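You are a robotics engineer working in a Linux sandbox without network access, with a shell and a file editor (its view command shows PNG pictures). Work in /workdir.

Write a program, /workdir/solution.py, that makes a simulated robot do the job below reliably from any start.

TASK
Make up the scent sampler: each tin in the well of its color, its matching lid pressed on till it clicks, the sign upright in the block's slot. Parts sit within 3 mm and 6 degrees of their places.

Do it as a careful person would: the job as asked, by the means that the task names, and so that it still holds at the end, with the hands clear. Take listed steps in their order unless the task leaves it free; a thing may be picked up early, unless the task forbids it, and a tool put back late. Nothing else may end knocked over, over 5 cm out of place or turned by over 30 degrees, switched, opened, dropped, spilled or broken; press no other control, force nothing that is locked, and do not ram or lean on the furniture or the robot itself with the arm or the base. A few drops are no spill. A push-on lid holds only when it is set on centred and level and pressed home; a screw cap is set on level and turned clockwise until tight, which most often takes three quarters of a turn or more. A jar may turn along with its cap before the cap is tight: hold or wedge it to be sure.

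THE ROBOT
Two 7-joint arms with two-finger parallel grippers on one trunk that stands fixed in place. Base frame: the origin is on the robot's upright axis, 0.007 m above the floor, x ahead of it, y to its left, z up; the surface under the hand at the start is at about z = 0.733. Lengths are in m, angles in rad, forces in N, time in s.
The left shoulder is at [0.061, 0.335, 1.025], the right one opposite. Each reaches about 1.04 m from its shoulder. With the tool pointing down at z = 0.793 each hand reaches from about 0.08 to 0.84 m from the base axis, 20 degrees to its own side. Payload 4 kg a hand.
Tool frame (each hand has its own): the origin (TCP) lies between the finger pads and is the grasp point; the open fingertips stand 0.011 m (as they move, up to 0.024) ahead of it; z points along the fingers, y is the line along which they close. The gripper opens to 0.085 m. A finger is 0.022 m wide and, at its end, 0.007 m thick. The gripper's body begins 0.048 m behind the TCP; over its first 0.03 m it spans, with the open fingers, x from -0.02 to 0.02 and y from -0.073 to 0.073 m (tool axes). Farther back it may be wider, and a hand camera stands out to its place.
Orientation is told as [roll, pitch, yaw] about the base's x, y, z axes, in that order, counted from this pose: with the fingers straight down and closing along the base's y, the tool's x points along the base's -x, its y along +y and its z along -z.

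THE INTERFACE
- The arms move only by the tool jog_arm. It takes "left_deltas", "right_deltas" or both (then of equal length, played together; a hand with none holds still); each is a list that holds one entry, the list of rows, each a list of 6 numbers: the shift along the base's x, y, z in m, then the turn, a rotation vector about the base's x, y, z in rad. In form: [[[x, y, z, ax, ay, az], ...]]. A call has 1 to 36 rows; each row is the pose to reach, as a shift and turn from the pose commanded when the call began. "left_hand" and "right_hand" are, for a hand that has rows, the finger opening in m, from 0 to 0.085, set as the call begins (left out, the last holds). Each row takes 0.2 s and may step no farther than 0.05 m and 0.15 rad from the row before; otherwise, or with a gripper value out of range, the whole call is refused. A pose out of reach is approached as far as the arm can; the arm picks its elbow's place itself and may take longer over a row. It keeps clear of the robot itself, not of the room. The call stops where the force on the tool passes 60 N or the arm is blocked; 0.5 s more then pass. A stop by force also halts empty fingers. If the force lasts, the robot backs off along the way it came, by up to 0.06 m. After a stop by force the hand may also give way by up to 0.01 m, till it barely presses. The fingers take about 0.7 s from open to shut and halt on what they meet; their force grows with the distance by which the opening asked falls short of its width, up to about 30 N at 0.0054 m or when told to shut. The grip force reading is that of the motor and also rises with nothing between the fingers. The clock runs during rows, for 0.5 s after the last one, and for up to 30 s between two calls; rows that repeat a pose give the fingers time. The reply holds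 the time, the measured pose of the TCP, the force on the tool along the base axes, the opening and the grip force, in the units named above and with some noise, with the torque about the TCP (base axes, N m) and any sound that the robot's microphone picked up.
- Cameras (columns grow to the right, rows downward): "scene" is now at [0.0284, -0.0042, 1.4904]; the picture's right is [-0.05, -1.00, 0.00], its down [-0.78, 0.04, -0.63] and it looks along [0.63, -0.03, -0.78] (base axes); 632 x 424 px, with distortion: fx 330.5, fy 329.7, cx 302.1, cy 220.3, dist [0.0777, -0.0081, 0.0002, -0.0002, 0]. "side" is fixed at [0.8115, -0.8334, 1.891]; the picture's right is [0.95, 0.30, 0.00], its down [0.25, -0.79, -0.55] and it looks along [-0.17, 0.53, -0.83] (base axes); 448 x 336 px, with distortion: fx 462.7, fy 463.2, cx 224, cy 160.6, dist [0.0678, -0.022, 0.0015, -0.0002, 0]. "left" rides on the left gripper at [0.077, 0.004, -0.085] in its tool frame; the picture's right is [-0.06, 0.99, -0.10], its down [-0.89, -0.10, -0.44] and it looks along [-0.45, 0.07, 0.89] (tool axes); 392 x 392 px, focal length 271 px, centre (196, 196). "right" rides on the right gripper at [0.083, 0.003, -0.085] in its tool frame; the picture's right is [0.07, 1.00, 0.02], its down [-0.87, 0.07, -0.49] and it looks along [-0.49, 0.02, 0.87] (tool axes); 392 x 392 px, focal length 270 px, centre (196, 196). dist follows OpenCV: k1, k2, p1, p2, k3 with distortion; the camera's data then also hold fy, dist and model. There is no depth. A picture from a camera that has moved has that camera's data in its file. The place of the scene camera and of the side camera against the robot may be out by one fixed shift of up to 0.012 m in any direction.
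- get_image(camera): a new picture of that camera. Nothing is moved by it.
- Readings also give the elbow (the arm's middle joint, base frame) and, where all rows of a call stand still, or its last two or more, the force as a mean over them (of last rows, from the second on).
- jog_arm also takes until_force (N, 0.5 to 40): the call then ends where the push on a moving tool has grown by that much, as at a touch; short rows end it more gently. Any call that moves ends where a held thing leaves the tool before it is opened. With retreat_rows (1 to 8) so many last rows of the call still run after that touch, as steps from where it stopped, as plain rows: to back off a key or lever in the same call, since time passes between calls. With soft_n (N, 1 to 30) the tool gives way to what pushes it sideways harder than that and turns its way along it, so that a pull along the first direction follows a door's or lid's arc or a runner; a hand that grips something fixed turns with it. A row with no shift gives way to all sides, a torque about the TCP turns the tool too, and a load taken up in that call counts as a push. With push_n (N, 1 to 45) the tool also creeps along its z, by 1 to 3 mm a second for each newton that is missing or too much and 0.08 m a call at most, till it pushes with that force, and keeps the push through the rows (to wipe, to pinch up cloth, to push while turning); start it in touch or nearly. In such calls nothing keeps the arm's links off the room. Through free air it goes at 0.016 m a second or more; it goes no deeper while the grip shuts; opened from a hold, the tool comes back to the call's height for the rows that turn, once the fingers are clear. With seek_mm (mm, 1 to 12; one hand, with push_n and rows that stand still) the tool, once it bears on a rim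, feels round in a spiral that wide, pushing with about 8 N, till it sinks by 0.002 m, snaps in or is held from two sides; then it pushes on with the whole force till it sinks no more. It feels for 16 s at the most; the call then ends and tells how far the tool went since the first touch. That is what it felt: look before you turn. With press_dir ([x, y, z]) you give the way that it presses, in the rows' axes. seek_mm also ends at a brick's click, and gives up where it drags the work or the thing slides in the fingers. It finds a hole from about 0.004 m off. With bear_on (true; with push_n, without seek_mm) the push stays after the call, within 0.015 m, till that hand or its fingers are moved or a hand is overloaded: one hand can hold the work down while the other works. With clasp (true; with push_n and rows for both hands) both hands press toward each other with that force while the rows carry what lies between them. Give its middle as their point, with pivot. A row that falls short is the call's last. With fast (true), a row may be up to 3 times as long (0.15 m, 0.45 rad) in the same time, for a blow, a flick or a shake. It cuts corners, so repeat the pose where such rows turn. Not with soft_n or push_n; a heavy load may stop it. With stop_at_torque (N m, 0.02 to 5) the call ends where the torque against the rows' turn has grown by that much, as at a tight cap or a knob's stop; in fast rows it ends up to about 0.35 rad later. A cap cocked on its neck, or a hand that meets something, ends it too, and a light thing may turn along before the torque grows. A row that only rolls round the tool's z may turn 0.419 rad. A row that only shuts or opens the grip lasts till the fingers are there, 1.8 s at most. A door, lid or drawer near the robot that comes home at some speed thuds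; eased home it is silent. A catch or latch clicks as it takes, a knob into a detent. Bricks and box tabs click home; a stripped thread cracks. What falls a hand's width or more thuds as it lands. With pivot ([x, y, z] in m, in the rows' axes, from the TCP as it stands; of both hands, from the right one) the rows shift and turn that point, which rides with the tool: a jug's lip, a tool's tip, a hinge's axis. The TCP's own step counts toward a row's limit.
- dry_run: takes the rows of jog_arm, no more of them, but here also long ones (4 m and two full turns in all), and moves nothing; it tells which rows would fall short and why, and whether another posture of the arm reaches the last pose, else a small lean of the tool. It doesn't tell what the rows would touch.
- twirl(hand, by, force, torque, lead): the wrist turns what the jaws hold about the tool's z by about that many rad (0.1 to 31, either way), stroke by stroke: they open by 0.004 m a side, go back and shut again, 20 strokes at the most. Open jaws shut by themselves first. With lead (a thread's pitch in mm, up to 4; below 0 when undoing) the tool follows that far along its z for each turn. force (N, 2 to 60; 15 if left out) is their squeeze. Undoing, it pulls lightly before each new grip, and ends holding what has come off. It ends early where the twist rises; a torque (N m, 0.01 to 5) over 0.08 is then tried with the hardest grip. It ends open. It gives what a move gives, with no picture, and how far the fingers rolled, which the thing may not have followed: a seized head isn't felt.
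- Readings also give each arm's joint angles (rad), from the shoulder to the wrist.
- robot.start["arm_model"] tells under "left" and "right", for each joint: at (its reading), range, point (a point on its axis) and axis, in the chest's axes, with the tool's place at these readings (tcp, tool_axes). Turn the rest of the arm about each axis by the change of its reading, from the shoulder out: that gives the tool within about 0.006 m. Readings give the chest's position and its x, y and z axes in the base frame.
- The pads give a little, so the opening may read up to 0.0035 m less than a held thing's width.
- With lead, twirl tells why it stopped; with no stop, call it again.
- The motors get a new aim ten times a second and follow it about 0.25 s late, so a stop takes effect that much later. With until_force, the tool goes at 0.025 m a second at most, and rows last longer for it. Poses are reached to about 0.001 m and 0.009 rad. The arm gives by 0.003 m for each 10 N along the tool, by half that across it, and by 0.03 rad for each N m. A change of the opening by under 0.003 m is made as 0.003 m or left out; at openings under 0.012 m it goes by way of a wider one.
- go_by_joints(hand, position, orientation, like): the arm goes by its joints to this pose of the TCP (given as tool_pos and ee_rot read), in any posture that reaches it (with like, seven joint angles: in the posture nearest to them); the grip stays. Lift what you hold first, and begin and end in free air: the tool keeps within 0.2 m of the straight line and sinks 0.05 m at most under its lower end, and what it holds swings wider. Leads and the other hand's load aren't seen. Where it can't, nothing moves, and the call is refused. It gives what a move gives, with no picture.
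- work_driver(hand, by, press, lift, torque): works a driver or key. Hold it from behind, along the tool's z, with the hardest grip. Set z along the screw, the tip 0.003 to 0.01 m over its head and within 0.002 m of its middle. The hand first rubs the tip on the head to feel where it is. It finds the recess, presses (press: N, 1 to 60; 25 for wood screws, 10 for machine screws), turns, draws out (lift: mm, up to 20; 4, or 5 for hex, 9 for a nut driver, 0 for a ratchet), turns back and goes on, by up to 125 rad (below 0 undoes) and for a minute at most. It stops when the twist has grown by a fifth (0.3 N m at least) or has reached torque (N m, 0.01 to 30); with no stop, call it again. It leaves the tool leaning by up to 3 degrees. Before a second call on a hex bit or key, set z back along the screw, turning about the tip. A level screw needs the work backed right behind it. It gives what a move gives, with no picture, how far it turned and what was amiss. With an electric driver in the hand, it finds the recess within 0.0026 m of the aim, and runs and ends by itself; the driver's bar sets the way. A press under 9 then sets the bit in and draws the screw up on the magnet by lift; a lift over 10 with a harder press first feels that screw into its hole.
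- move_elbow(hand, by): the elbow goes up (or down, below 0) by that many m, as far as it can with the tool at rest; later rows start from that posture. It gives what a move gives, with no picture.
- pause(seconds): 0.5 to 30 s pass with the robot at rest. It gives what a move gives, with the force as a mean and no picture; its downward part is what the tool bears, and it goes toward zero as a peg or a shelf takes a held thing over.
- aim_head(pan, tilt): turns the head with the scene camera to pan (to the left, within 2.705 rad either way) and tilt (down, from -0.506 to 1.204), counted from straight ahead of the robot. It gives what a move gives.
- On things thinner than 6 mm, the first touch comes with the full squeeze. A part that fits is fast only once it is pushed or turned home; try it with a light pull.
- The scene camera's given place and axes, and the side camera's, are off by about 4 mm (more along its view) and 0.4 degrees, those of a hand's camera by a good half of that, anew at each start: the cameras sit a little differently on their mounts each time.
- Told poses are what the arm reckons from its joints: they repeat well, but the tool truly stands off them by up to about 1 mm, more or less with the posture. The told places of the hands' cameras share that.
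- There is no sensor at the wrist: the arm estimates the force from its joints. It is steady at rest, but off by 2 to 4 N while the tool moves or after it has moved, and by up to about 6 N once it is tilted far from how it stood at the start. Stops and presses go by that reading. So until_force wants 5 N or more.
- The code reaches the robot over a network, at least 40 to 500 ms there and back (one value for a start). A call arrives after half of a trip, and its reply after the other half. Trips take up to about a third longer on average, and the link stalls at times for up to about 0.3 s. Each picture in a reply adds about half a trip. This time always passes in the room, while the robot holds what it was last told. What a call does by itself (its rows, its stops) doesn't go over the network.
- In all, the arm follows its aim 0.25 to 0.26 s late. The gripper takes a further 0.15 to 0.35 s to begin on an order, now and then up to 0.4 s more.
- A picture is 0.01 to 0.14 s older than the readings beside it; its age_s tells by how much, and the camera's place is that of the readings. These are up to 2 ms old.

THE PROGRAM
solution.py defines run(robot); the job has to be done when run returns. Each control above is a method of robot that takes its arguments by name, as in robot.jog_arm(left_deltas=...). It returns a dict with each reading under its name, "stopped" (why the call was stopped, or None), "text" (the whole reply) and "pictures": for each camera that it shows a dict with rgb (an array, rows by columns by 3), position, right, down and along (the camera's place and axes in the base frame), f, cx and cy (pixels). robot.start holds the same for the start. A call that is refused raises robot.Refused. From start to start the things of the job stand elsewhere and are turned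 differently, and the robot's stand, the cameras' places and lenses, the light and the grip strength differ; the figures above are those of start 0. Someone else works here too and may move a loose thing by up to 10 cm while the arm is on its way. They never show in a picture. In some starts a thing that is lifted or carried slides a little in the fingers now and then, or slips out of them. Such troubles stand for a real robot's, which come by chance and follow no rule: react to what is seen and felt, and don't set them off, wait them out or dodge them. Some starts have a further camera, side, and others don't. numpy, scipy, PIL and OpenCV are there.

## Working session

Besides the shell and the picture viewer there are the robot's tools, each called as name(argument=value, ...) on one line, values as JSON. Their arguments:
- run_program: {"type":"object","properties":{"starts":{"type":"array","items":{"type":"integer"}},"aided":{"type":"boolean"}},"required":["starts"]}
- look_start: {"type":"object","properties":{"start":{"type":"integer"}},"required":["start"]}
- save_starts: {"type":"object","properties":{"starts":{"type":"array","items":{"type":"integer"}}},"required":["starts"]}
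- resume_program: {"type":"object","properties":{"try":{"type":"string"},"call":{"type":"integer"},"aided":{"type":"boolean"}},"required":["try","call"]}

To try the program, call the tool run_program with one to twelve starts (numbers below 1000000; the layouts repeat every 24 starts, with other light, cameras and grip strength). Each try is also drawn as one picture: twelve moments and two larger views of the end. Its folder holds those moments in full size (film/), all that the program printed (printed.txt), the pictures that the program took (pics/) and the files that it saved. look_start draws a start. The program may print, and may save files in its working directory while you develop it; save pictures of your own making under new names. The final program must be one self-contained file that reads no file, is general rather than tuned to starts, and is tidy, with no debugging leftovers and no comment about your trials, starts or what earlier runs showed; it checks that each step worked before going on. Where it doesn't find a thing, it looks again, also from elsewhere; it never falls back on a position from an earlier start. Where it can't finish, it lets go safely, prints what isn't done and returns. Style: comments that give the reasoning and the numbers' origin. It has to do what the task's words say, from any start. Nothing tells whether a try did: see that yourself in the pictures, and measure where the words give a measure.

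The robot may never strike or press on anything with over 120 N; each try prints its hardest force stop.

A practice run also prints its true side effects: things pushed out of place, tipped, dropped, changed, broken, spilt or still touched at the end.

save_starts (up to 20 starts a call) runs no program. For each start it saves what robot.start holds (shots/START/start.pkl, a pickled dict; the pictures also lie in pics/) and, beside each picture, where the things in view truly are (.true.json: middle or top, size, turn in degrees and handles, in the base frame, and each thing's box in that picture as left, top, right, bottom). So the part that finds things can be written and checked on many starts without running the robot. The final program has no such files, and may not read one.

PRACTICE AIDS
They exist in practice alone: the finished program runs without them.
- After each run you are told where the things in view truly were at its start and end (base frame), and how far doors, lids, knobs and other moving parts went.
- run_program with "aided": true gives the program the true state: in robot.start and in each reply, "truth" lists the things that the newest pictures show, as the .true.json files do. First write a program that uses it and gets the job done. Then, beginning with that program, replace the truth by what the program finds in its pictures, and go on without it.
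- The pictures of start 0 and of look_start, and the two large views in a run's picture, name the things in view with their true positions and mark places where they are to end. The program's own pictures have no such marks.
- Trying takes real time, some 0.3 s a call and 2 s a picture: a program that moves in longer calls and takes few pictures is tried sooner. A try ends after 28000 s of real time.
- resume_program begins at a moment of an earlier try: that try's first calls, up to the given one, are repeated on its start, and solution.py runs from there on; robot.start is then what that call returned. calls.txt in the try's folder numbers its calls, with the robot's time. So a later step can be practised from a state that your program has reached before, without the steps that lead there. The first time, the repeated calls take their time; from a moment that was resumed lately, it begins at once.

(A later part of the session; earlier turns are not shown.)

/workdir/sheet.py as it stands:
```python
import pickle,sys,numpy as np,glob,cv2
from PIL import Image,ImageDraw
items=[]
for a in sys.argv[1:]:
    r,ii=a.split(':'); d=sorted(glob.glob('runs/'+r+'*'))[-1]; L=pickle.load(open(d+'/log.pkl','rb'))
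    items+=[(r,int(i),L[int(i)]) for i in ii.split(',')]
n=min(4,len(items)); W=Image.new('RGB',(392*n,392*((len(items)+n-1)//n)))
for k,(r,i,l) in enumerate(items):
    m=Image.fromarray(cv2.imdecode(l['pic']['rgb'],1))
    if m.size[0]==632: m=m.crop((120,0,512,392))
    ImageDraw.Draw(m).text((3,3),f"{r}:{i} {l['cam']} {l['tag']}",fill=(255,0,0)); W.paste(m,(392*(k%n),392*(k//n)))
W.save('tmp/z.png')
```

run_program(starts=[0,1,7,13], aided=true)

```text
start 0: the program ran to its end; ended at 648 s after 321 calls; force stops 0; side effects: none; picture: runs/009_start0/film.png
truly, at the start (base frame, m): sampler block middle [0.669, -0.144, 0.746], turned -89.0 degrees; purple tin candle middle [0.533, -0.023, 0.751], turned -149.0 degrees; green tin candle middle [0.688, 0.147, 0.751], turned -38.0 degrees; yellow tin candle middle [0.507, 0.134, 0.751], turned -55.0 degrees; pink tin candle middle [0.659, 0.303, 0.751], turned 25.0 degrees; blue tin candle middle [0.759, 0.087, 0.751], turned 55.0 degrees; sampler sign middle [0.834, -0.186, 0.782], turned 82.0 degrees; purple tin lid middle [0.464, -0.294, 0.739], turned 80.0 degrees; green tin lid middle [0.684, -0.434, 0.739], turned -75.0 degrees; yellow tin lid middle [0.621, -0.396, 0.739], turned 136.0 degrees; pink tin lid middle [0.623, -0.474, 0.739], turned 165.0 degrees; blue tin lid middle [0.779, -0.382, 0.739], turned 73.0 degrees
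truly, at the end (base frame, m): sampler block middle [0.669, -0.144, 0.746], turned -89.0 degrees; purple tin candle middle [0.666, -0.011, 0.765], turned -147.0 degrees; green tin candle middle [0.667, -0.078, 0.765], turned -97.0 degrees; yellow tin candle middle [0.668, -0.144, 0.765], turned -100.0 degrees; pink tin candle middle [0.669, -0.21, 0.765], turned 15.0 degrees; blue tin candle middle [0.669, -0.277, 0.765], turned 130.0 degrees; sampler sign middle [0.712, -0.144, 0.79], turned 91.0 degrees; purple tin lid middle [0.666, -0.011, 0.78], turned 81.0 degrees; green tin lid middle [0.667, -0.078, 0.78], turned -44.0 degrees; yellow tin lid middle [0.668, -0.144, 0.78], turned 142.0 degrees; pink tin lid middle [0.669, -0.21, 0.78], turned 135.0 degrees; blue tin lid middle [0.669, -0.277, 0.78], turned 74.0 degrees
Trouble: the yellow lid is not in the fingers
Trouble: the pink tin is no longer in its well
Trouble: the pink tin doesn't stay put
Trouble: the sign doesn't sit right
The sampler is made up.

start 1: the program ran to its end; ended at 589 s after 303 calls; force stops 0; side effects: none; picture: runs/009_start1/film.png
truly, at the start (base frame, m): sampler block middle [0.655, -0.075, 0.754], turned -105.0 degrees; purple tin candle middle [0.587, 0.205, 0.759], turned 96.0 degrees; green tin candle middle [0.533, 0.245, 0.759], turned -65.0 degrees; yellow tin candle middle [0.752, 0.17, 0.759], turned 81.0 degrees; pink tin candle middle [0.679, 0.253, 0.759], turned 62.0 degrees; blue tin candle middle [0.535, 0.05, 0.759], turned 39.0 degrees; sampler sign middle [0.739, -0.138, 0.79], turned 75.0 degrees; purple tin lid middle [0.659, -0.402, 0.747], turned 105.0 degrees; green tin lid middle [0.339, -0.279, 0.747], turned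 48.0 degrees; yellow tin lid middle [0.463, -0.196, 0.747], turned -91.0 degrees; pink tin lid middle [0.808, -0.354, 0.747], turned 125.0 degrees; blue tin lid middle [0.453, -0.087, 0.747], turned -107.0 degrees; sign rest middle [0.739, -0.138, 0.751], turned -105.0 degrees
truly, at the end (base frame, m): sampler block middle [0.655, -0.075, 0.754], turned -105.0 degrees; purple tin candle middle [0.686, 0.054, 0.773], turned 51.0 degrees; green tin candle middle [0.671, -0.01, 0.773], turned -35.0 degrees; yellow tin candle middle [0.653, -0.075, 0.773], turned 82.0 degrees; pink tin candle middle [0.637, -0.138, 0.773], turned -27.0 degrees; blue tin candle middle [0.62, -0.202, 0.773], turned 69.0 degrees; sampler sign middle [0.697, -0.085, 0.798], turned 75.0 degrees; purple tin lid middle [0.686, 0.054, 0.788], turned 106.0 degrees; green tin lid middle [0.671, -0.01, 0.788], turned 79.0 degrees; yellow tin lid middle [0.653, -0.075, 0.788], turned -92.0 degrees; pink tin lid middle [0.637, -0.138, 0.788], turned 154.0 degrees; blue tin lid middle [0.62, -0.202, 0.788], turned -107.0 degrees
Trouble: the block is nowhere to be seen
Trouble: the block is nowhere to be seen
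The sampler is made up.

start 7: the program ran to its end; ended at 1032 s after 508 calls; force stops 0; side effects: none; picture: runs/009_start7/film.png
truly, at the start (base frame, m): sampler block middle [0.694, -0.076, 0.752], turned -82.0 degrees; purple tin candle middle [0.444, 0.003, 0.757], turned 166.0 degrees; green tin candle middle [0.803, 0.009, 0.757], turned -63.0 degrees; yellow tin candle middle [0.632, 0.168, 0.757], turned 86.0 degrees; pink tin candle middle [0.437, 0.127, 0.757], turned -138.0 degrees; blue tin candle middle [0.762, 0.245, 0.757], turned 3.0 degrees; sampler sign middle [0.817, -0.158, 0.79], turned 97.0 degrees; purple tin lid middle [0.562, -0.449, 0.744], turned 167.0 degrees; green tin lid middle [0.549, -0.059, 0.744], turned 104.0 degrees; yellow tin lid middle [0.77, -0.351, 0.744], turned 19.0 degrees; pink tin lid middle [0.588, -0.36, 0.744], turned 11.0 degrees; blue tin lid middle [0.471, -0.164, 0.744], turned -83.0 degrees
truly, at the end (base frame, m): sampler block middle [0.694, -0.076, 0.752], turned -82.0 degrees; purple tin candle middle [0.672, 0.064, 0.772], turned 158.0 degrees; green tin candle middle [0.682, -0.006, 0.772], turned -145.0 degrees; yellow tin candle middle [0.693, -0.076, 0.772], turned 93.0 degrees; pink tin candle middle [0.701, -0.145, 0.784], turned 155.0 degrees; blue tin candle middle [0.713, -0.216, 0.772], turned -116.0 degrees; sampler sign middle [0.74, -0.069, 0.798], turned 98.0 degrees; purple tin lid middle [0.672, 0.064, 0.788], turned 175.0 degrees; green tin lid middle [0.682, -0.006, 0.788], turned 97.0 degrees; yellow tin lid middle [0.693, -0.076, 0.788], turned 12.0 degrees; pink tin lid middle [0.711, -0.134, 0.791], turned -73.0 degrees; blue tin lid middle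 [0.713, -0.216, 0.788], turned -75.0 degrees
Trouble: the pink lid doesn't sit right
Trouble: the pink lid is nowhere to be seen
Trouble: the left arm stopped in row 6 (left hand): the held thing left the tool; the commanded pose is now the measured one
Trouble: the left arm stopped in row 1 (left hand): the held thing left the tool; the commanded pose is now the measured one
Trouble: the pink lid doesn't stay put
Trouble: the pink lid is not in the fingers
Trouble: the pink lid is nowhere to be seen
Trouble: the block is nowhere to be seen
Trouble: the block is nowhere to be seen
Trouble: the blue tin is no longer in its well
Trouble: the sign doesn't sit right
Not in place: the pink lid

start 13: the program ran to its end; ended at 463 s after 263 calls; force stops 0; side effects: none; picture: runs/009_start13/film.png
truly, at the start (base frame, m): sampler block middle [0.606, -0.167, 0.758], turned -90.0 degrees; purple tin candle middle [0.663, 0.217, 0.763], turned -53.0 degrees; green tin candle middle [0.35, 0.074, 0.763], turned 35.0 degrees; yellow tin candle middle [0.734, 0.035, 0.763], turned -54.0 degrees; pink tin candle middle [0.325, -0.021, 0.763], turned -164.0 degrees; blue tin candle middle [0.73, -0.029, 0.763], turned 20.0 degrees; sampler sign middle [0.765, -0.287, 0.794], turned -57.0 degrees; purple tin lid middle [0.566, -0.429, 0.752], turned -91.0 degrees; green tin lid middle [0.663, -0.545, 0.752], turned -134.0 degrees; yellow tin lid middle [0.385, -0.258, 0.752], turned 70.0 degrees; pink tin lid middle [0.693, -0.439, 0.752], turned 164.0 degrees; blue tin lid middle [0.424, -0.12, 0.752], turned 167.0 degrees; sign rest middle [0.765, -0.287, 0.755], turned -57.0 degrees
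truly, at the end (base frame, m): sampler block middle [0.606, -0.167, 0.758], turned -90.0 degrees; purple tin candle middle [0.606, -0.036, 0.777], turned -54.0 degrees; green tin candle middle [0.606, -0.101, 0.777], turned 79.0 degrees; yellow tin candle middle [0.605, -0.168, 0.777], turned -35.0 degrees; pink tin candle middle [0.605, -0.232, 0.777], turned -120.0 degrees; blue tin candle middle [0.604, -0.297, 0.777], turned 34.0 degrees; sampler sign middle [0.649, -0.169, 0.807], turned -90.0 degrees; purple tin lid middle [0.606, -0.036, 0.792], turned -92.0 degrees; green tin lid middle [0.606, -0.101, 0.792], turned -127.0 degrees; yellow tin lid middle [0.605, -0.168, 0.792], turned 77.0 degrees; pink tin lid middle [0.605, -0.232, 0.792], turned 162.0 degrees; blue tin lid middle [0.604, -0.297, 0.792], turned -148.0 degrees
Trouble: the pink lid doesn't sit right
Trouble: the pink lid sits askew in the fingers
The sampler is made up.
```

```bash
cd /workdir && cat > tr.sh <<'E'
#!/bin/bash
# tr.sh run_start [pattern]: trace without jog lines
f=$(ls -d runs/$1 | tail -1)/trace.txt
awk '/ PIC /{p=$3; next} /^  #/{next} {print "p" p, $0}' $f | cut -c1-190 | grep -E "${2:-.}"
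E
chmod +x tr.sh; ./tr.sh 009_start0
```

```text
p FIND the block
p0 SEARCH block [0.652, -0.142, 0.74] -1.536 1.0
p0 SEARCH leaflet [0.886, -0.052, 0.74] -1.466 0.956
p0 SEARCH rest [0.814, -0.181, 0.74] -1.676 1.0
p1 PADS right [-0.737, 0.175, -0.973] 0.828
p1 TABLE 0.733
p2 SEARCH block [0.675, -0.15, 0.733] -1.571 0.951
p2 MEASURE [0.669, -0.144, 0.733] -1.56 1.004 0.985 ['purple', 'green', 'yellow', 'pink', 'blue'] [0.655, -0.14, 0.74] 0.996
p2 SEARCH block [0.667, -0.145, 0.733] -1.536 1.0
p2 SEARCH leaflet [0.907, -0.052, 0.733] -1.501 0.956
p2 SEARCH rest [0.829, -0.184, 0.733] -1.676 1.0
p2 PLAN the purple tin right 0.5 [0.0, -0.0, 180.0] [0.0, -0.0, -179.0] True
p3 SEEN the purple tin [-2.655, 1.025, 0.0] 0.0 ERR [-0.2, 0.3, 0.2] tilt 0
p3 PLAN the purple tin right 0.5 [0.0, -0.0, 180.0] [0.0, -0.0, -179.0] True
p4 SEEN the purple tin [0.132, -0.042, 0.0] 0.0 ERR [-0.0, 0.2, 0.2] tilt 0
p5 HELD the purple tin [1.071, -0.1, -0.891] 0.801 ERR [-0.7, 0.1, -1.3] tilt 0
p5 BLOCK [-0.427, -0.082, -0.046] 0.392 1.0
p5 SEAT the purple tin [-0.102, 0.219, -1.061]
p6 BLOCK [0.132, 0.226, 0.163] -0.792 0.855
p6 SITS the purple tin [-0.103, -0.424, -2.225] 0.0 0.653
p6 TRUE the purple tin ERR [-0.6, 0.1, 0.4] tilt 0
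p6 PLAN the green tin left 1.45 [0.0, 5.0, 180.0] [0.0, 5.0, 121.0] True
p7 PADS left [-0.043, 1.707, -1.171] 0.985
p8 SEEN the green tin [0.814, 0.711, 0.0] 0.0 ERR [-0.3, -0.4, 0.2] tilt 0
p8 PLAN the green tin left 1.15 [0.0, 5.0, 180.0] [0.0, 5.0, 121.0] True
p9 SEEN the green tin [0.43, 0.25, 0.0] 0.0 ERR [0.1, -0.1, 0.2] tilt 0
p10 HELD the green tin [0.475, -0.021, -0.452] 0.774 ERR [-0.4, 0.6, -1.0] tilt 0
p10 BLOCK [0.113, -0.093, 0.205] 2.91 1.0
p10 SEAT the green tin [0.244, -0.496, -1.152]
p11 BLOCK [0.053, 0.029, -0.186] 0.189 0.977
p11 SITS the green tin [0.384, 0.168, -1.474] 0.0 0.767
p11 TRUE the green tin ERR [0.0, 0.8, 0.4] tilt 0
p11 PLAN the yellow tin right 0.84 [0.0, -0.0, 180.0] [0.0, -0.0, 136.0] True
p12 SEEN the yellow tin [-0.734, 1.015, 0.0] 0.0 ERR [-0.1, -0.1, 0.2] tilt 0
p12 PLAN the yellow tin right 0.54 [0.0, -0.0, 180.0] [0.0, -0.0, 136.0] True
p13 SEEN the yellow tin [0.045, -0.012, 0.0] 0.0 ERR [-0.1, -0.1, 0.2] tilt 0
p14 HELD the yellow tin [0.292, -0.098, -1.154] 0.855 ERR [-1.0, 0.5, -0.5] tilt 0
p14 BLOCK [-0.234, -0.489, 0.203] -2.692 0.993
p14 SEAT the yellow tin [0.255, 0.238, -1.209]
p15 BLOCK [-0.049, 0.273, -0.341] -0.437 0.914
p15 SITS the yellow tin [-0.363, -0.115, -2.201] 0.0 0.88
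p15 TRUE the yellow tin ERR [-1.3, 1.3, 0.3] tilt 0
p15 PLAN the pink tin left 3.66 [0.0, 20.0, 120.0] [0.0, 20.0, 121.0] True
p16 SEEN the pink tin [1.276, 0.869, 0.0] 0.0 ERR [0.6, -0.2, 0.2] tilt 0
p16 PLAN the pink tin left 3.26 [0.0, 20.0, 120.0] [0.0, 20.0, 121.0] True
p17 SEEN the pink tin [-0.227, -0.073, 0.0] 0.0 ERR [0.4, -0.3, 0.2] tilt 0
p18 HELD the pink tin [-0.183, -0.222, -1.047] 0.719 ERR [0.1, 0.0, 0.4] tilt 0
p18 BLOCK [-0.043, 0.281, 1.265] 2.195 0.986
p18 SEAT the pink tin [0.227, -0.708, -1.405]
p19 BLOCK [0.012, -0.522, -1.166] -0.197 0.946
p19 SITS the pink tin [0.02, -0.063, -1.314] 0.0 0.658
p19 TRUE the pink tin ERR [-0.5, -0.2, 0.4] tilt 0
p19 PLAN the blue tin right 3.47 [0.0, 20.0, -165.0] [0.0, 20.0, -89.0] True
p20 SEEN the blue tin [0.317, 0.502, 0.0] 0.0 ERR [0.2, 0.9, 0.2] tilt 0
p20 PLAN the blue tin right 3.15 [0.0, 20.0, -165.0] [0.0, 20.0, -89.0] True
p21 SEEN the blue tin [0.061, 0.003, 0.0] 0.0 ERR [0.2, 0.9, 0.2] tilt 0
p22 HELD the blue tin [-0.141, 0.267, -0.068] 0.761 ERR [-0.4, 1.0, 0.3] tilt 0
p22 BLOCK [0.287, 0.606, 0.003] -1.417 0.981
p22 SEAT the blue tin [0.136, 0.001, 0.437]
p23 BLOCK [0.129, 0.139, 0.12] 0.095 0.955
p23 SITS the blue tin [0.156, 0.038, -1.066] 0.0 0.617
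p23 TRUE the blue tin ERR [-0.5, 0.3, 0.5] tilt 0
p23 PLAN the purple lid right 0.47 [0.0, -0.0, -90.0] [0.0, -0.0, -89.0] True
p24 SEEN the purple lid [-2.343, 1.26, 0.0] 0.0 ERR [-0.1, 0.7, 0.2] tilt 0
p24 PLAN the purple lid right 0.47 [0.0, -0.0, -90.0] [0.0, -0.0, -89.0] True
p25 SEEN the purple lid [0.155, 0.203, 0.0] 0.0 ERR [0.1, 0.9, 0.2] tilt 0
p26 HELD the purple lid [0.325, 0.047, 0.341] 0.765 ERR [0.2, 1.9, 0.1] tilt 0
p26 BLOCK [-0.474, -0.017, -0.635] 0.204 0.905
p26 SITS the purple tin [-0.065, 1.134, 0.569] 0.0 0.681
p26 SEAT the purple lid [0.069, 0.496, 1.77]
p27 BLOCK [-0.017, 0.032, -0.111] 0.124 0.883
p27 SITS the purple lid [-0.66, 0.964, 3.505] 0.0 0.71
p27 TRUE the purple lid ERR [-1.0, 1.3, -2.4] tilt 0
p27 PRESSED the purple lid 0.776 True
p27 PLAN the green lid right 0.37 [0.0, -0.0, -165.0] [0.0, -0.0, -89.0] True
p28 SEEN the green lid [-1.589, -0.002, 0.0] 0.0 ERR [0.4, 0.9, 0.2] tilt 0
p28 PLAN the green lid right 0.33 [0.0, -0.0, -165.0] [0.0, -0.0, -134.0] True
p29 SEEN the green lid [-0.142, -0.153, 0.0] 0.0 ERR [0.3, 0.7, 0.2] tilt 0
p30 HELD the green lid [0.053, 0.007, 0.604] 0.84 ERR [-0.0, 0.4, -1.1] tilt 0
p30 BLOCK [0.306, -0.074, 0.557] -0.066 1.0
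p30 SITS the green tin [0.994, -0.026, -1.547] 0.0 0.573
p30 SEAT the green lid [0.19, -0.454, 3.103]
p31 BLOCK [-0.09, -0.199, -0.167] -0.161 0.974
p31 SITS the green lid [0.241, 0.896, 2.678] 0.0 0.734
p31 TRUE the green lid ERR [-1.0, 1.8, -2.0] tilt 0
p31 PRESSED the green lid 0.485 True
p31 PLAN the yellow lid right 0.3 [0.0, -0.0, -135.0] [0.0, -0.0, -134.0] True
p32 SEEN the yellow lid [-0.656, 0.296, 0.0] 0.0 ERR [0.4, 1.4, 0.2] tilt 0
p32 PLAN the yellow lid right 0.3 [0.0, -0.0, -135.0] [0.0, -0.0, -134.0] True
p33 SEEN the yellow lid [0.311, -0.204, 0.0] 0.0 ERR [0.7, 1.2, 0.2] tilt 0
p33 PRINT Trouble: the yellow lid is not in the fingers
p33 PLAN the yellow lid right 0.8 [0.0, -0.0, -135.0] [0.0, -0.0, -134.0] True
p34 SEEN the yellow lid [69.826, 11.947, 0.0] 0.0 ERR [-0.5, 1.1, 0.2] tilt 0
p34 PLAN the yellow lid right 0.8 [0.0, -0.0, -135.0] [0.0, -0.0, -134.0] True
p35 SEEN the yellow lid [0.416, 0.064, 0.0] 0.0 ERR [-0.1, 1.2, 0.2] tilt 0
p36 HELD the yellow lid [0.275, 0.022, -0.062] 0.681 ERR [0.4, 1.3, -0.5] tilt 0
p36 BLOCK [0.196, 0.158, 0.073] 0.232 0.966
p36 SITS the yellow tin [0.984, 0.331, -0.998] 0.0 0.614
p36 SEAT the yellow lid [0.018, 0.056, 2.682]
p37 BLOCK [-0.005, 0.17, 0.072] -0.774 0.989
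p37 SITS the yellow lid [-0.551, 1.469, 3.917] 0.0 0.564
p37 TRUE the yellow lid ERR [-0.0, 1.9, -1.9] tilt 0
p37 PRESSED the yellow lid 0.54 True
p37 PLAN the pink lid right 0.31 [0.0, -0.0, -135.0] [0.0, -0.0, -134.0] True
p38 SEEN the pink lid [-0.626, -0.565, 0.0] 0.0 ERR [-0.0, 1.5, 0.2] tilt 0
p38 PLAN the pink lid right 0.31 [0.0, -0.0, -135.0] [0.0, -0.0, -134.0] True
p39 SEEN the pink lid [0.16, -0.106, 0.0] 0.0 ERR [0.1, 1.3, 0.2] tilt 0
p40 HELD the pink lid [-0.929, 0.046, 0.423] 0.575 ERR [1.0, 1.2, 0.5] tilt 0
p40 BLOCK [0.188, -0.316, 0.339] 1.284 1.0
p40 SITS the pink tin [0.358, 0.075, 0.497] 0.0 0.491
p40 PRINT Trouble: the pink tin is no longer in its well
p40 PLAN the pink tin right 1.0 [0.0, -0.0, -134.0] [0.0, -0.0, -134.0] True
p41 SEEN the pink tin [8.277, -5.622, 10.193] 90.0 ERR [-9.5, -8.4, -7.2] tilt 0
p41 PLAN the pink tin left 14.03 [-0.0, 60.0, -170.0] [0.0, -30.0, -120.0] False
p42 SEEN the pink tin [-6.035, 5.268, -9.984] 4.041 ERR [0.9, -0.1, 0.8] tilt 0
p42 PLAN the pink tin right 2.27 [3.0, 3.0, -135.0] [0.0, -0.0, 136.0] True
p43 SEEN the pink tin [-5.336, 0.449, -1.746] 5.424 ERR [-1.5, 0.1, -1.0] tilt 0
p43 PLAN the pink tin right 3.31 [3.0, 1.0, 135.0] [0.0, 5.0, -119.0] True
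p44 SEEN the pink tin [2.224, 0.955, -1.937] 0.898 ERR [-1.1, 1.2, -2.8] tilt 0
p44 PLAN the pink tin right 2.7 [-0.0, 1.0, -135.0] [0.0, -0.0, 136.0] True
p45 SEEN the pink tin [0.982, 2.125, 13.666] 90.0 ERR [-11.4, -10.4, -7.2] tilt 0
p45 PLAN the pink tin right 14.77 [-23.0, 48.0, -147.0] [0.0, -25.0, -120.0] False
p46 SEEN the pink tin [-0.436, -1.254, -8.668] 4.97 ERR [0.0, 0.7, 2.1] tilt 0
p46 PRINT Trouble: the pink tin doesn't stay put
p46 PLAN the pink tin right 1.6 [0.0, 5.0, -75.0] [0.0, -0.0, -134.0] True
p47 SEEN the pink tin [-1.15, -3.256, 0.414] 5.461 ERR [-0.7, 0.5, 2.5] tilt 0
p47 PLAN the pink tin right 1.62 [0.0, -5.0, -120.0] [0.0, -0.0, -74.0] True
p48 SEEN the pink tin [-6.266, -22.995, 8.254] 90.0 ERR [-7.3, -6.0, -7.2] tilt 0
p48 PLAN the pink tin left 14.09 [0.0, -30.0, -91.0] [0.0, 60.0, -160.0] False
p49 SEEN the pink tin [7.285, 21.13, -11.308] 1.63 ERR [-0.5, -2.4, -0.5] tilt 0
p49 PLAN the pink tin right 2.44 [0.0, 2.0, 90.0] [0.0, -0.0, 136.0] True
p50 SEEN the pink tin [-0.442, 5.41, 1.47] 5.888 ERR [-0.3, 0.8, 0.9] tilt 0
p50 PLAN the pink tin right 2.13 [1.0, -1.0, 105.0] [0.0, 5.0, 106.0] True
p51 SEEN the pink tin [0.039, 0.996, -2.267] 4.855 ERR [-0.2, 2.2, -1.3] tilt 0
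p52 HELD the pink tin [3.144, -0.345, -2.136] 0.53 ERR [-0.9, 4.4, -3.8] tilt 6
p52 BLOCK [-0.363, -0.381, -0.438] -1.695 0.953
p52 SEAT the pink tin [0.056, 0.223, 6.977]
p53 BLOCK [0.043, 0.134, -0.213] 0.312 0.969
p53 SITS the pink tin [1.391, 1.314, 1.839] 0.0 0.752
p53 TRUE the pink tin ERR [-0.5, 1.1, -0.0] tilt 0
p53 PLAN the pink lid right 0.91 [-0.0, -0.0, 105.0] [0.0, -0.0, 76.0] True
p54 SEEN the pink lid [0.542, 1.925, 0.547] 0.0 ERR [-0.4, -0.3, 0.2] tilt 0
p54 PLAN the pink lid right 0.9 [0.0, -0.0, 105.0] [0.0, -0.0, 76.0] True
p55 SEEN the pink lid [-0.052, -0.089, 0.0] 0.0 ERR [-0.5, -0.4, 0.2] tilt 0
p56 HELD the pink lid [0.003, -0.008, -0.53] 0.739 ERR [-0.8, -0.5, -0.3] tilt 0
p56 BLOCK [-0.134, -0.517, 0.337] 0.095 1.0
p56 SITS the pink tin [1.026, 0.691, 1.63] 0.0 0.615
p56 SEAT the pink lid [0.098, 0.07, 0.588]
p57 BLOCK [0.003, 0.63, 0.082] 0.272 0.914
p57 SITS the pink lid [1.708, 0.467, 3.235] 0.0 0.774
p57 TRUE the pink lid ERR [-1.6, 1.2, -1.8] tilt 0
p57 PRESSED the pink lid 0.133 True
p57 PLAN the blue lid right 0.38 [0.0, -0.0, 75.0] [0.0, -0.0, 76.0] True
p58 SEEN the blue lid [0.773, -2.457, 0.0] 0.0 ERR [0.2, -0.0, 0.2] tilt 0
p58 PLAN the blue lid right 0.41 [0.0, -0.0, 75.0] [0.0, -0.0, 76.0] True
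p59 SEEN the blue lid [-0.329, -0.235, 0.0] 0.0 ERR [-0.1, -0.3, 0.2] tilt 0
p60 HELD the blue lid [0.41, -0.014, 0.086] 0.849 ERR [-0.7, 0.0, -0.4] tilt 0
p60 BLOCK [0.213, -0.128, -0.326] -0.524 1.0
p60 SITS the blue tin [-0.084, 0.415, 0.357] 0.0 0.748
p60 SEAT the blue lid [0.294, -0.793, 1.623]
p61 BLOCK [0.126, -0.082, 0.467] -0.8 0.857
p61 SITS the blue lid [0.962, 0.303, 3.275] 0.0 0.796
p61 TRUE the blue lid ERR [-0.7, -0.3, -1.6] tilt 0
p61 PRESSED the blue lid 0.093 True
p61 PLAN the sign right 2.39 [-9.0, -0.0, 84.0] [0.0, -0.0, 91.0] True
p62 SEARCH rest [0.838, -0.183, 0.733] -1.78 0.964
p62 REST [0.834, -0.185, 0.733] -1.713 0.905
p62 SEEN the sign [5.044, -1.05, 0.0] 0.0 ERR [0.0, 0.9, -0.2] tilt 0
p62 PLAN the sign right 2.54 [-10.0, -0.0, 82.0] [0.0, -0.0, 91.0] True
p63 SEARCH rest [0.838, -0.184, 0.733] -1.78 0.964
p63 REST [0.834, -0.186, 0.733] -1.714 0.755
p63 SEEN the sign [-0.086, -0.742, 0.0] 0.0 ERR [-0.0, 0.2, -0.2] tilt 0
p64 HELD the sign [1.051, 0.0, 0.0] 0.633 ERR [-0.1, 1.4, -3.2] tilt 0
p64 BLOCK [-0.107, 0.307, -0.158] 1.476 0.975
p64 SEAT the sign [0.363, -0.387, -3.233]
p65 BLOCK [-0.044, -0.174, 0.025] -0.308 0.986
p65 SITS the sign [0.678, 0.0, 0.0] 6.135 0.558
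p65 TRUE the sign ERR [4.1, 0.8, -0.1] tilt 6
p65 PRINT Trouble: the sign doesn't sit right
p65 PLAN the sign right 0.5 [0.0, -0.0, 91.0] [0.0, -0.0, 91.0] True
p66 BLOCK [0.033, -0.215, 0.398] 0.028 0.979
p67 BLOCK [-0.027, 0.189, -0.001] 0.296 0.993
p67 SITS the sign [0.716, -0.0, 0.0] 0.191 0.979
p67 TRUE the sign ERR [0.1, 0.8, 0.3] tilt 0
p67 PRINT The sampler is made up.
p67 CPU 25.651
```

View /workdir/runs/009_start7/film.png

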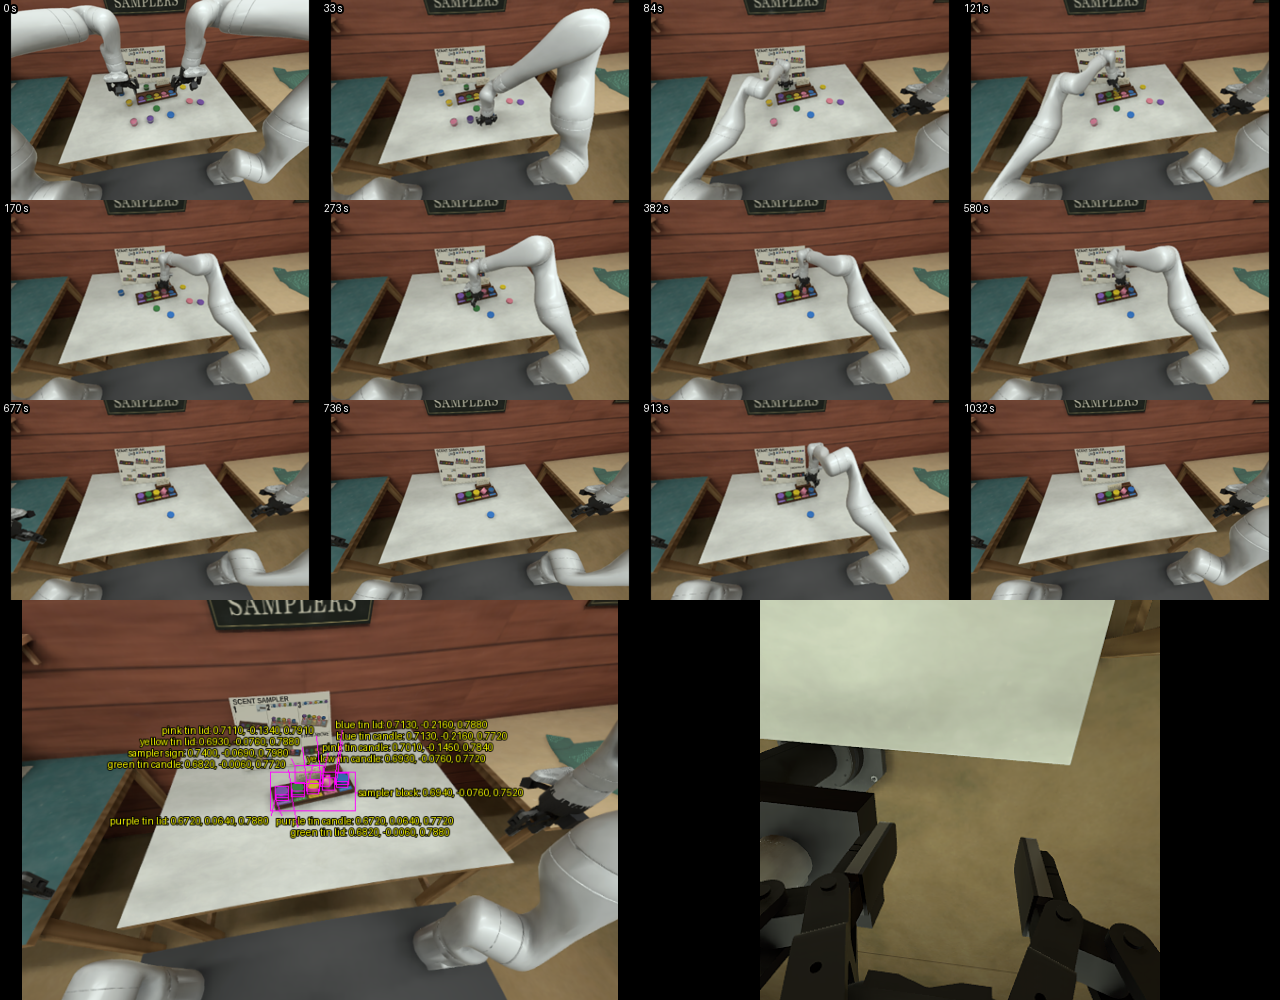

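```bash
cd /workdir && ./tr.sh 009_start7 'lid|PRINT|SEARCH|MEAS|sign' | grep -v PLAN | head -90; echo; ./tr.sh 009_start13 'pink lid|pink tin|PRINT|sign'; echo; ./tr.sh 009_start1 'PRINT|SEARCH|FIND|BLOCK|MEAS' | head -60
```

```text
p0 SEARCH block [0.688, -0.076, 0.74] -1.361 0.959
p0 SEARCH leaflet [0.883, 0.002, 0.74] -1.466 0.973
p0 SEARCH rest [0.808, -0.16, 0.74] -1.466 0.916
p2 SEARCH block [0.698, -0.075, 0.738] -1.431 0.991
p2 MEASURE [0.695, -0.074, 0.738] -1.425 1.077 1.0 ['purple', 'green', 'yellow', 'pink', 'blue'] [0.687, -0.079, 0.74] 1.064
p2 SEARCH block [0.694, -0.073, 0.738] -1.396 0.958
p2 SEARCH leaflet [0.892, 0.008, 0.738] -1.466 0.974
p2 SEARCH rest [0.817, -0.151, 0.738] -1.501 0.91
p25 SEEN the purple lid [-3.458, -0.835, 0.0] 0.0 ERR [1.1, 1.3, 0.7] tilt 0
p26 SEEN the purple lid [-0.428, -0.06, 0.0] 0.0 ERR [0.7, 1.2, 0.7] tilt 0
p27 HELD the purple lid [0.214, -0.015, -0.854] 0.702 ERR [-0.3, 1.5, -0.4] tilt 0
p27 SEAT the purple lid [0.85, 0.533, 3.26]
p28 SITS the purple lid [0.048, 0.629, 2.063] 0.0 0.55
p28 TRUE the purple lid ERR [-1.1, 1.4, -2.2] tilt 0
p28 PRESSED the purple lid 1.961 True
p29 SEEN the green lid [-1.983, -0.228, 0.0] 0.0 ERR [0.5, 1.7, 0.7] tilt 0
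p30 SEEN the green lid [-0.224, -0.058, 0.0] 0.0 ERR [0.2, 1.7, 0.7] tilt 0
p31 HELD the green lid [0.844, 0.003, 0.336] 0.748 ERR [-0.1, 0.8, -0.7] tilt 0
p31 SEAT the green lid [0.574, 0.255, 3.558]
p32 SITS the green lid [-0.153, 1.184, 2.123] 0.0 0.755
p32 TRUE the green lid ERR [-1.6, 1.1, -1.8] tilt 0
p32 PRESSED the green lid 1.51 True
p33 SEEN the yellow lid [-2.884, -0.738, -0.0] 0.0 ERR [0.4, 1.4, 0.7] tilt 0
p34 SEEN the yellow lid [-0.17, 0.202, 0.0] 0.0 ERR [0.2, 1.6, 0.7] tilt 0
p35 HELD the yellow lid [0.872, 0.067, 0.352] 0.61 ERR [0.2, 1.4, -0.2] tilt 0
p35 SEAT the yellow lid [0.594, 0.458, 3.358]
p36 SITS the yellow lid [-0.878, 2.092, 3.843] 0.0 0.567
p36 TRUE the yellow lid ERR [-1.0, 1.8, -1.7] tilt 0
p36 PRESSED the yellow lid 1.348 True
p37 SEEN the pink lid [-0.305, 1.155, -0.0] 0.0 ERR [0.7, 1.7, 0.7] tilt 0
p38 SEEN the pink lid [0.015, -0.077, 0.0] 0.0 ERR [0.7, 1.6, 0.7] tilt 0
p39 HELD the pink lid [10.6, -1.655, -8.544] 0.536 ERR [-7.6, -6.4, -8.8] tilt 0
p39 SEAT the pink lid [0.504, 0.254, 2.487]
p40 SITS the pink lid [-1.752, 3.691, -4.032] 0.0 0.174
p40 TRUE the pink lid ERR [-21.5, -14.6, -0.5] tilt 35
p40 PRINT Trouble: the pink lid doesn't sit right
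p41 FIND the pink lid
p43 SEARCH block [0.673, -0.076, 0.738] 1.676 0.822
p43 SEARCH leaflet [0.892, 0.008, 0.738] -1.466 0.973
p43 SEARCH rest [0.817, -0.154, 0.738] -1.501 0.912
p51 PRINT Trouble: the pink lid is nowhere to be seen
p52 SEEN the pink lid [16.784, 12.015, 0.639] 31.492 ERR [-0.9, -1.2, 0.9] tilt 35
p53 SEEN the pink lid [3.462, 2.708, -0.368] 8.408 ERR [0.4, 0.3, 1.4] tilt 35
p54 SEEN the pink lid [0.14, -0.491, 0.997] 3.566 ERR [-0.3, -0.6, 2.5] tilt 35
p54 PRINT Trouble: the left arm stopped in row 6 (left hand): the held thing left the tool; the commanded pose is now the measured one
p54 PRINT Trouble: the left arm stopped in row 1 (left hand): the held thing left the tool; the commanded pose is now the measured one
p55 SEEN the pink lid [-3.109, -2.58, -0.549] 8.044 ERR [-0.7, -0.9, 1.9] tilt 36
p56 FIND the pink lid
p58 FIND the pink lid
p60 SEARCH block [0.673, -0.079, 0.738] 1.641 0.82
p60 SEARCH leaflet [0.892, 0.008, 0.738] -1.466 0.974
p60 SEARCH rest [0.817, -0.154, 0.738] -1.501 0.91
p67 FIND the pink lid
p69 SEEN the pink lid [12.792, -20.547, 45.665] 33.954 ERR [-0.8, -0.0, 1.3] tilt 36
p70 SEEN the pink lid [4.44, 1.911, 0.782] 10.816 ERR [1.1, 0.9, 3.1] tilt 36
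p70 PRINT Trouble: the pink lid doesn't stay put
p71 SEEN the pink lid [-1.647, -0.657, 1.012] 15.438 ERR [0.7, -1.7, 4.0] tilt 36
p72 SEEN the pink lid [0.904, 0.884, -0.322] 1.992 ERR [0.3, -0.0, 3.9] tilt 36
p73 HELD the pink lid [3.021, -0.287, -4.773] 0.455 ERR [-0.9, 2.8, -0.7] tilt 34
p73 SEAT the pink lid [2.641, 1.555, 17.389]
p73 PRINT Trouble: the pink lid is not in the fingers
p74 FIND the pink lid
p76 SEARCH block [0.673, -0.073, 0.738] 1.641 0.824
p76 SEARCH leaflet [0.892, 0.008, 0.738] -1.466 0.974
p76 SEARCH rest [0.817, -0.154, 0.738] -1.501 0.913
p83 FIND the pink lid
p85 FIND the pink lid
p87 SEARCH block [0.673, -0.073, 0.738] 1.641 0.828
p87 SEARCH leaflet [0.892, 0.008, 0.738] -1.466 0.973
p87 SEARCH rest [0.817, -0.154, 0.738] -1.501 0.911
p94 FIND the pink lid
p96 SEARCH block [0.673, -0.073, 0.738] 1.641 0.819
p96 SEARCH leaflet [0.892, 0.008, 0.738] -1.466 0.972
p96 SEARCH rest [0.817, -0.154, 0.738] -1.501 0.91
p104 PRINT Trouble: the pink lid is nowhere to be seen
p105 SEEN the blue lid [-0.447, 0.836, 0.0] 0.0 ERR [1.0, -0.5, 0.7] tilt 0
p106 SEEN the blue lid [-0.057, -0.239, 0.0] 0.0 ERR [0.9, -0.7, 0.7] tilt 0
p107 HELD the blue lid [0.467, -0.008, -0.894] 0.825 ERR [1.1, -0.4, -0.2] tilt 0
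p108 SEARCH block [0.674, -0.081, 0.738] 1.606 0.704
p108 PRINT Trouble: the block is nowhere to be seen
p109 SEEN the blue lid [0.929, -0.193, 1.391] 0.0 ERR [1.2, -0.1, 0.7] tilt 0
p110 SEEN the blue lid [0.236, 0.21, 0.0] 0.0 ERR [1.4, 0.1, 0.7] tilt 0
p111 HELD the blue lid [1.006, -0.02, -1.262] 0.83 ERR [0.8, 0.1, -0.4] tilt 0
p112 SEARCH block [0.677, -0.08, 0.738] 1.571 0.715
p112 PRINT Trouble: the block is nowhere to be seen
p113 SEEN the blue lid [0.453, 0.733, 1.357] 0.0 ERR [1.1, 0.6, 0.7] tilt 0
p114 SEEN the blue lid [0.056, -0.001, 0.0] 0.0 ERR [1.1, 0.6, 0.7] tilt 0
p115 HELD the blue lid [-1.222, 0.028, -0.217] 0.952 ERR [0.1, 1.5, -0.1] tilt 0
p116 SEARCH block [0.702, -0.064, 0.738] -1.501 0.824
p117 HELD the blue lid [-0.297, 0.094, 0.667] 0.638 ERR [0.2, 1.3, 1.0] tilt 0

p15 PLAN the pink tin right 0.96 [0.0, -0.0, 180.0] [0.0, -0.0, -136.0] True
p16 SEEN the pink tin [0.303, 1.051, -0.0] 0.0 ERR [0.5, 1.2, 0.8] tilt 0
p16 PLAN the pink tin right 0.66 [0.0, -0.0, 180.0] [0.0, -0.0, -136.0] True
p17 SEEN the pink tin [-0.097, -0.127, 0.0] 0.0 ERR [0.4, 1.1, 0.8] tilt 0
p18 HELD the pink tin [0.235, -0.131, -0.408] 0.702 ERR [0.2, 0.4, 0.6] tilt 0
p18 SEAT the pink tin [0.431, -0.118, -0.967]
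p19 SITS the pink tin [0.108, 0.257, -1.429] 0.0 0.817
p19 TRUE the pink tin ERR [-0.9, 0.6, 1.2] tilt 0
p35 PLAN the pink lid right 0.32 [0.0, -0.0, -135.0] [0.0, -0.0, -120.0] True
p36 SEEN the pink lid [-0.177, 1.484, -0.0] 0.0 ERR [-0.0, 0.9, -0.2] tilt 0
p36 PLAN the pink lid right 0.32 [0.0, -0.0, -135.0] [0.0, -0.0, -120.0] True
p37 SEEN the pink lid [0.151, 0.162, 0.0] 0.0 ERR [0.1, 1.1, -0.2] tilt 0
p38 HELD the pink lid [0.188, -0.085, -0.289] 0.672 ERR [1.1, 1.1, 0.4] tilt 0
p38 SITS the pink tin [-0.081, 0.853, -0.259] 0.0 0.555
p38 SEAT the pink lid [1.157, 0.029, 2.657]
p39 SITS the pink lid [3.263, -0.439, -2.842] 0.0 0.505
p39 TRUE the pink lid ERR [-0.8, 0.2, -1.4] tilt 0
p39 PRINT Trouble: the pink lid doesn't sit right
p39 PLAN the pink lid right 1.42 [0.0, -0.0, -135.0] [0.0, -0.0, -120.0] True
p40 SEEN the pink lid [-1.543, 0.292, 2.723] 11.676 ERR [-1.1, -0.3, 2.9] tilt 0
p40 PLAN the pink lid right 1.52 [-5.0, 11.0, -135.0] [0.0, -0.0, -135.0] True
p41 SEEN the pink lid [1.04, -0.398, -1.74] 2.518 ERR [0.6, 0.6, 1.3] tilt 0
p42 HELD the pink lid [-0.237, 0.127, 0.594] 0.402 ERR [0.6, 0.2, 2.7] tilt 11
p42 PRINT Trouble: the pink lid sits askew in the fingers
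p42 PLAN the pink lid left 2.4 [-11.0, 15.0, 132.0] [0.0, 20.0, 120.0] True
p43 SEEN the pink lid [-0.933, -1.904, -1.043] 1.062 ERR [0.1, -0.9, 1.5] tilt 0
p43 PLAN the pink lid left 2.03 [0.0, 19.0, 135.0] [0.0, 20.0, 120.0] True
p44 SEEN the pink lid [0.248, 1.151, -1.074] 3.018 ERR [0.5, 0.1, 0.4] tilt 0
p45 HELD the pink lid [0.523, -0.076, -0.31] 0.561 ERR [-0.2, -0.2, 0.2] tilt 1
p45 SITS the pink tin [-0.855, 1.23, 2.486] 0.0 0.844
p45 SEAT the pink lid [0.191, -0.535, -0.357]
p46 SITS the pink lid [-0.517, 1.043, 3.086] 0.0 0.837
p46 TRUE the pink lid ERR [-1.4, -1.2, -2.9] tilt 0
p46 PRESSED the pink lid 2.256 True
p50 PLAN the sign right 0.16 [0.0, -0.0, -66.0] [0.0, -0.0, -90.0] True
p51 SEEN the sign [-0.421, 0.677, 0.0] 0.0 ERR [0.6, -1.3, -0.3] tilt 0
p51 PLAN the sign right 0.07 [0.0, -0.0, -57.0] [0.0, -0.0, -90.0] True
p52 SEEN the sign [0.166, -0.017, 0.0] 0.0 ERR [0.7, -1.3, -0.3] tilt 0
p53 HELD the sign [-3.822, 0.0, 0.0] 0.518 ERR [0.4, 3.7, -0.6] tilt 0
p53 SEAT the sign [0.661, 3.628, 1.778]
p54 SITS the sign [-1.721, -0.0, 0.0] 0.201 0.828
p54 TRUE the sign ERR [0.3, 0.9, -5.1] tilt 6
p54 PRINT The sampler is made up.

p FIND the block
p0 SEARCH block [0.667, -0.073, 0.74] -1.815 0.964
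p0 SEARCH leaflet [0.871, -0.034, 0.74] -1.571 0.948
p0 SEARCH rest [0.751, -0.142, 0.74] -1.85 0.928
p2 SEARCH block [0.656, -0.082, 0.741] -1.815 0.942
p2 MEASURE [0.657, -0.075, 0.741] -1.832 1.005 0.981 ['purple', 'green', 'yellow', 'pink', 'blue'] [0.665, -0.077, 0.74] 1.012
p2 SEARCH block [0.658, -0.073, 0.741] -1.815 0.964
p2 SEARCH leaflet [0.859, -0.031, 0.741] -1.571 0.948
p2 SEARCH rest [0.742, -0.139, 0.741] -1.815 0.929
p6 BLOCK [0.0, 0.0, 0.0] 0.0 0.0
p6 FIND the block
p7 SEARCH block [0.664, -0.069, 0.741] -1.815 0.828
p8 BLOCK [0.0, 0.0, 0.0] 0.0 0.0
p8 FIND the block
p9 SEARCH block [0.666, -0.063, 0.741] -1.815 0.8
p10 BLOCK [0.0, 0.0, 0.0] 0.0 0.0
p10 FIND the block
p11 SEARCH block [0.687, -0.061, 0.741] -1.571 0.761
p11 PRINT Trouble: the block is nowhere to be seen
p14 BLOCK [0.0, 0.0, 0.0] 0.0 0.0
p14 FIND the block
p15 SEARCH block [0.669, -0.08, 0.741] -1.71 0.77
p15 PRINT Trouble: the block is nowhere to be seen
p18 BLOCK [-9.72, -9.827, 0.792] -11.615 0.925
p19 BLOCK [-0.983, -1.214, -1.188] -2.585 0.978
p20 BLOCK [-0.264, -0.044, -0.05] -0.184 0.946
p21 BLOCK [0.231, -0.191, -0.062] 0.681 0.904
p24 BLOCK [-0.013, 0.139, 0.247] -0.134 1.0
p25 BLOCK [-0.098, 0.198, 0.034] 0.258 0.942
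p28 BLOCK [0.162, -0.14, 0.016] 0.269 0.983
p29 BLOCK [-0.011, -0.061, 0.052] -0.185 0.942
p32 BLOCK [0.469, -0.065, 0.059] -1.363 0.984
p33 BLOCK [-0.247, 0.392, 0.013] 0.844 0.95
p36 BLOCK [0.218, -0.503, 0.297] 1.383 0.97
p37 BLOCK [-0.113, 0.211, -0.128] -0.242 0.818
p40 BLOCK [-0.201, -0.152, -0.079] -2.699 0.943
p41 BLOCK [-0.122, 0.39, -0.243] 0.962 0.948
p44 BLOCK [0.148, -0.124, -0.146] 1.017 1.0
p45 BLOCK [0.055, -0.212, 0.238] -0.047 0.975
p48 BLOCK [-0.224, 0.119, -0.073] 0.348 0.992
p49 BLOCK [0.093, -0.213, 0.158] -0.059 0.981
p52 BLOCK [0.724, 0.022, 0.539] -1.277 0.99
p53 BLOCK [-0.181, 0.203, -0.165] -0.047 0.969
p56 BLOCK [0.059, -0.337, -0.348] 1.291 0.965
p57 BLOCK [-0.128, 0.238, 0.111] 0.631 0.989
p58 SEARCH rest [0.766, -0.147, 0.741] -1.85 0.882
p59 SEARCH rest [0.756, -0.145, 0.741] -1.85 0.767
p59 FIND the sign
p60 SEARCH rest [0.747, -0.14, 0.741] -1.85 0.964
p61 SEARCH rest [0.738, -0.137, 0.741] -1.85 0.879
p62 BLOCK [-0.489, -0.129, 0.119] -3.328 0.976
p63 BLOCK [0.242, 0.243, -0.169] -0.867 0.975
p63 PRINT The sampler is made up.
```

```bash
cd /workdir && python3 sheet.py 009_start0:40 009_start7:39,40,107 009_start13:39,53,54 009_start1:6,7,58,59,62
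```

```text
Traceback (most recent call last):
  File "/workdir/sheet.py", line 6, in <module>
    items+=[(r,int(i),L[int(i)]) for i in ii.split(',')]
                      ~^^^^^^^^
IndexError: list index out of range
```

View /workdir/tmp/z.png

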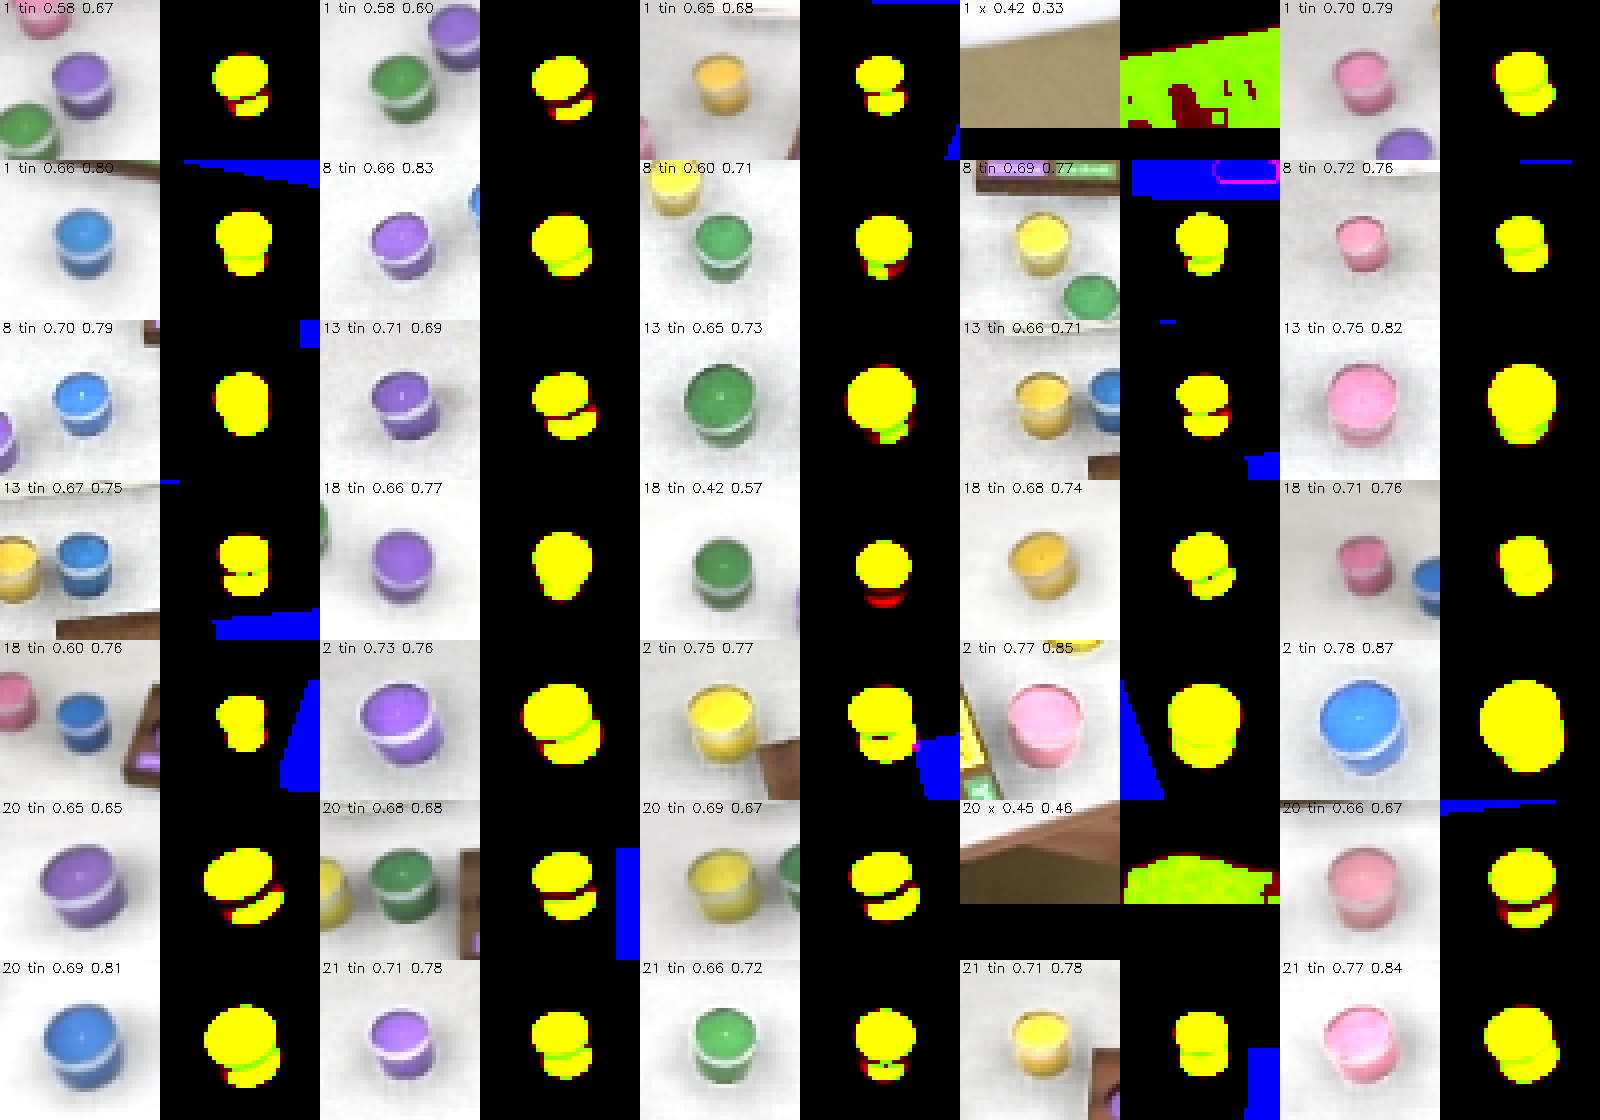

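```bash
cd /workdir && sed -i "s#sorted(glob.glob('runs/'+r+'\*'))\[-1\]#'runs/'+r#" sheet.py && python3 sheet.py 009_start0:40 009_start7:39,40,107 009_start13:39,53,54 009_start1:6,7,58,59,62
```

```text
(no output)
```

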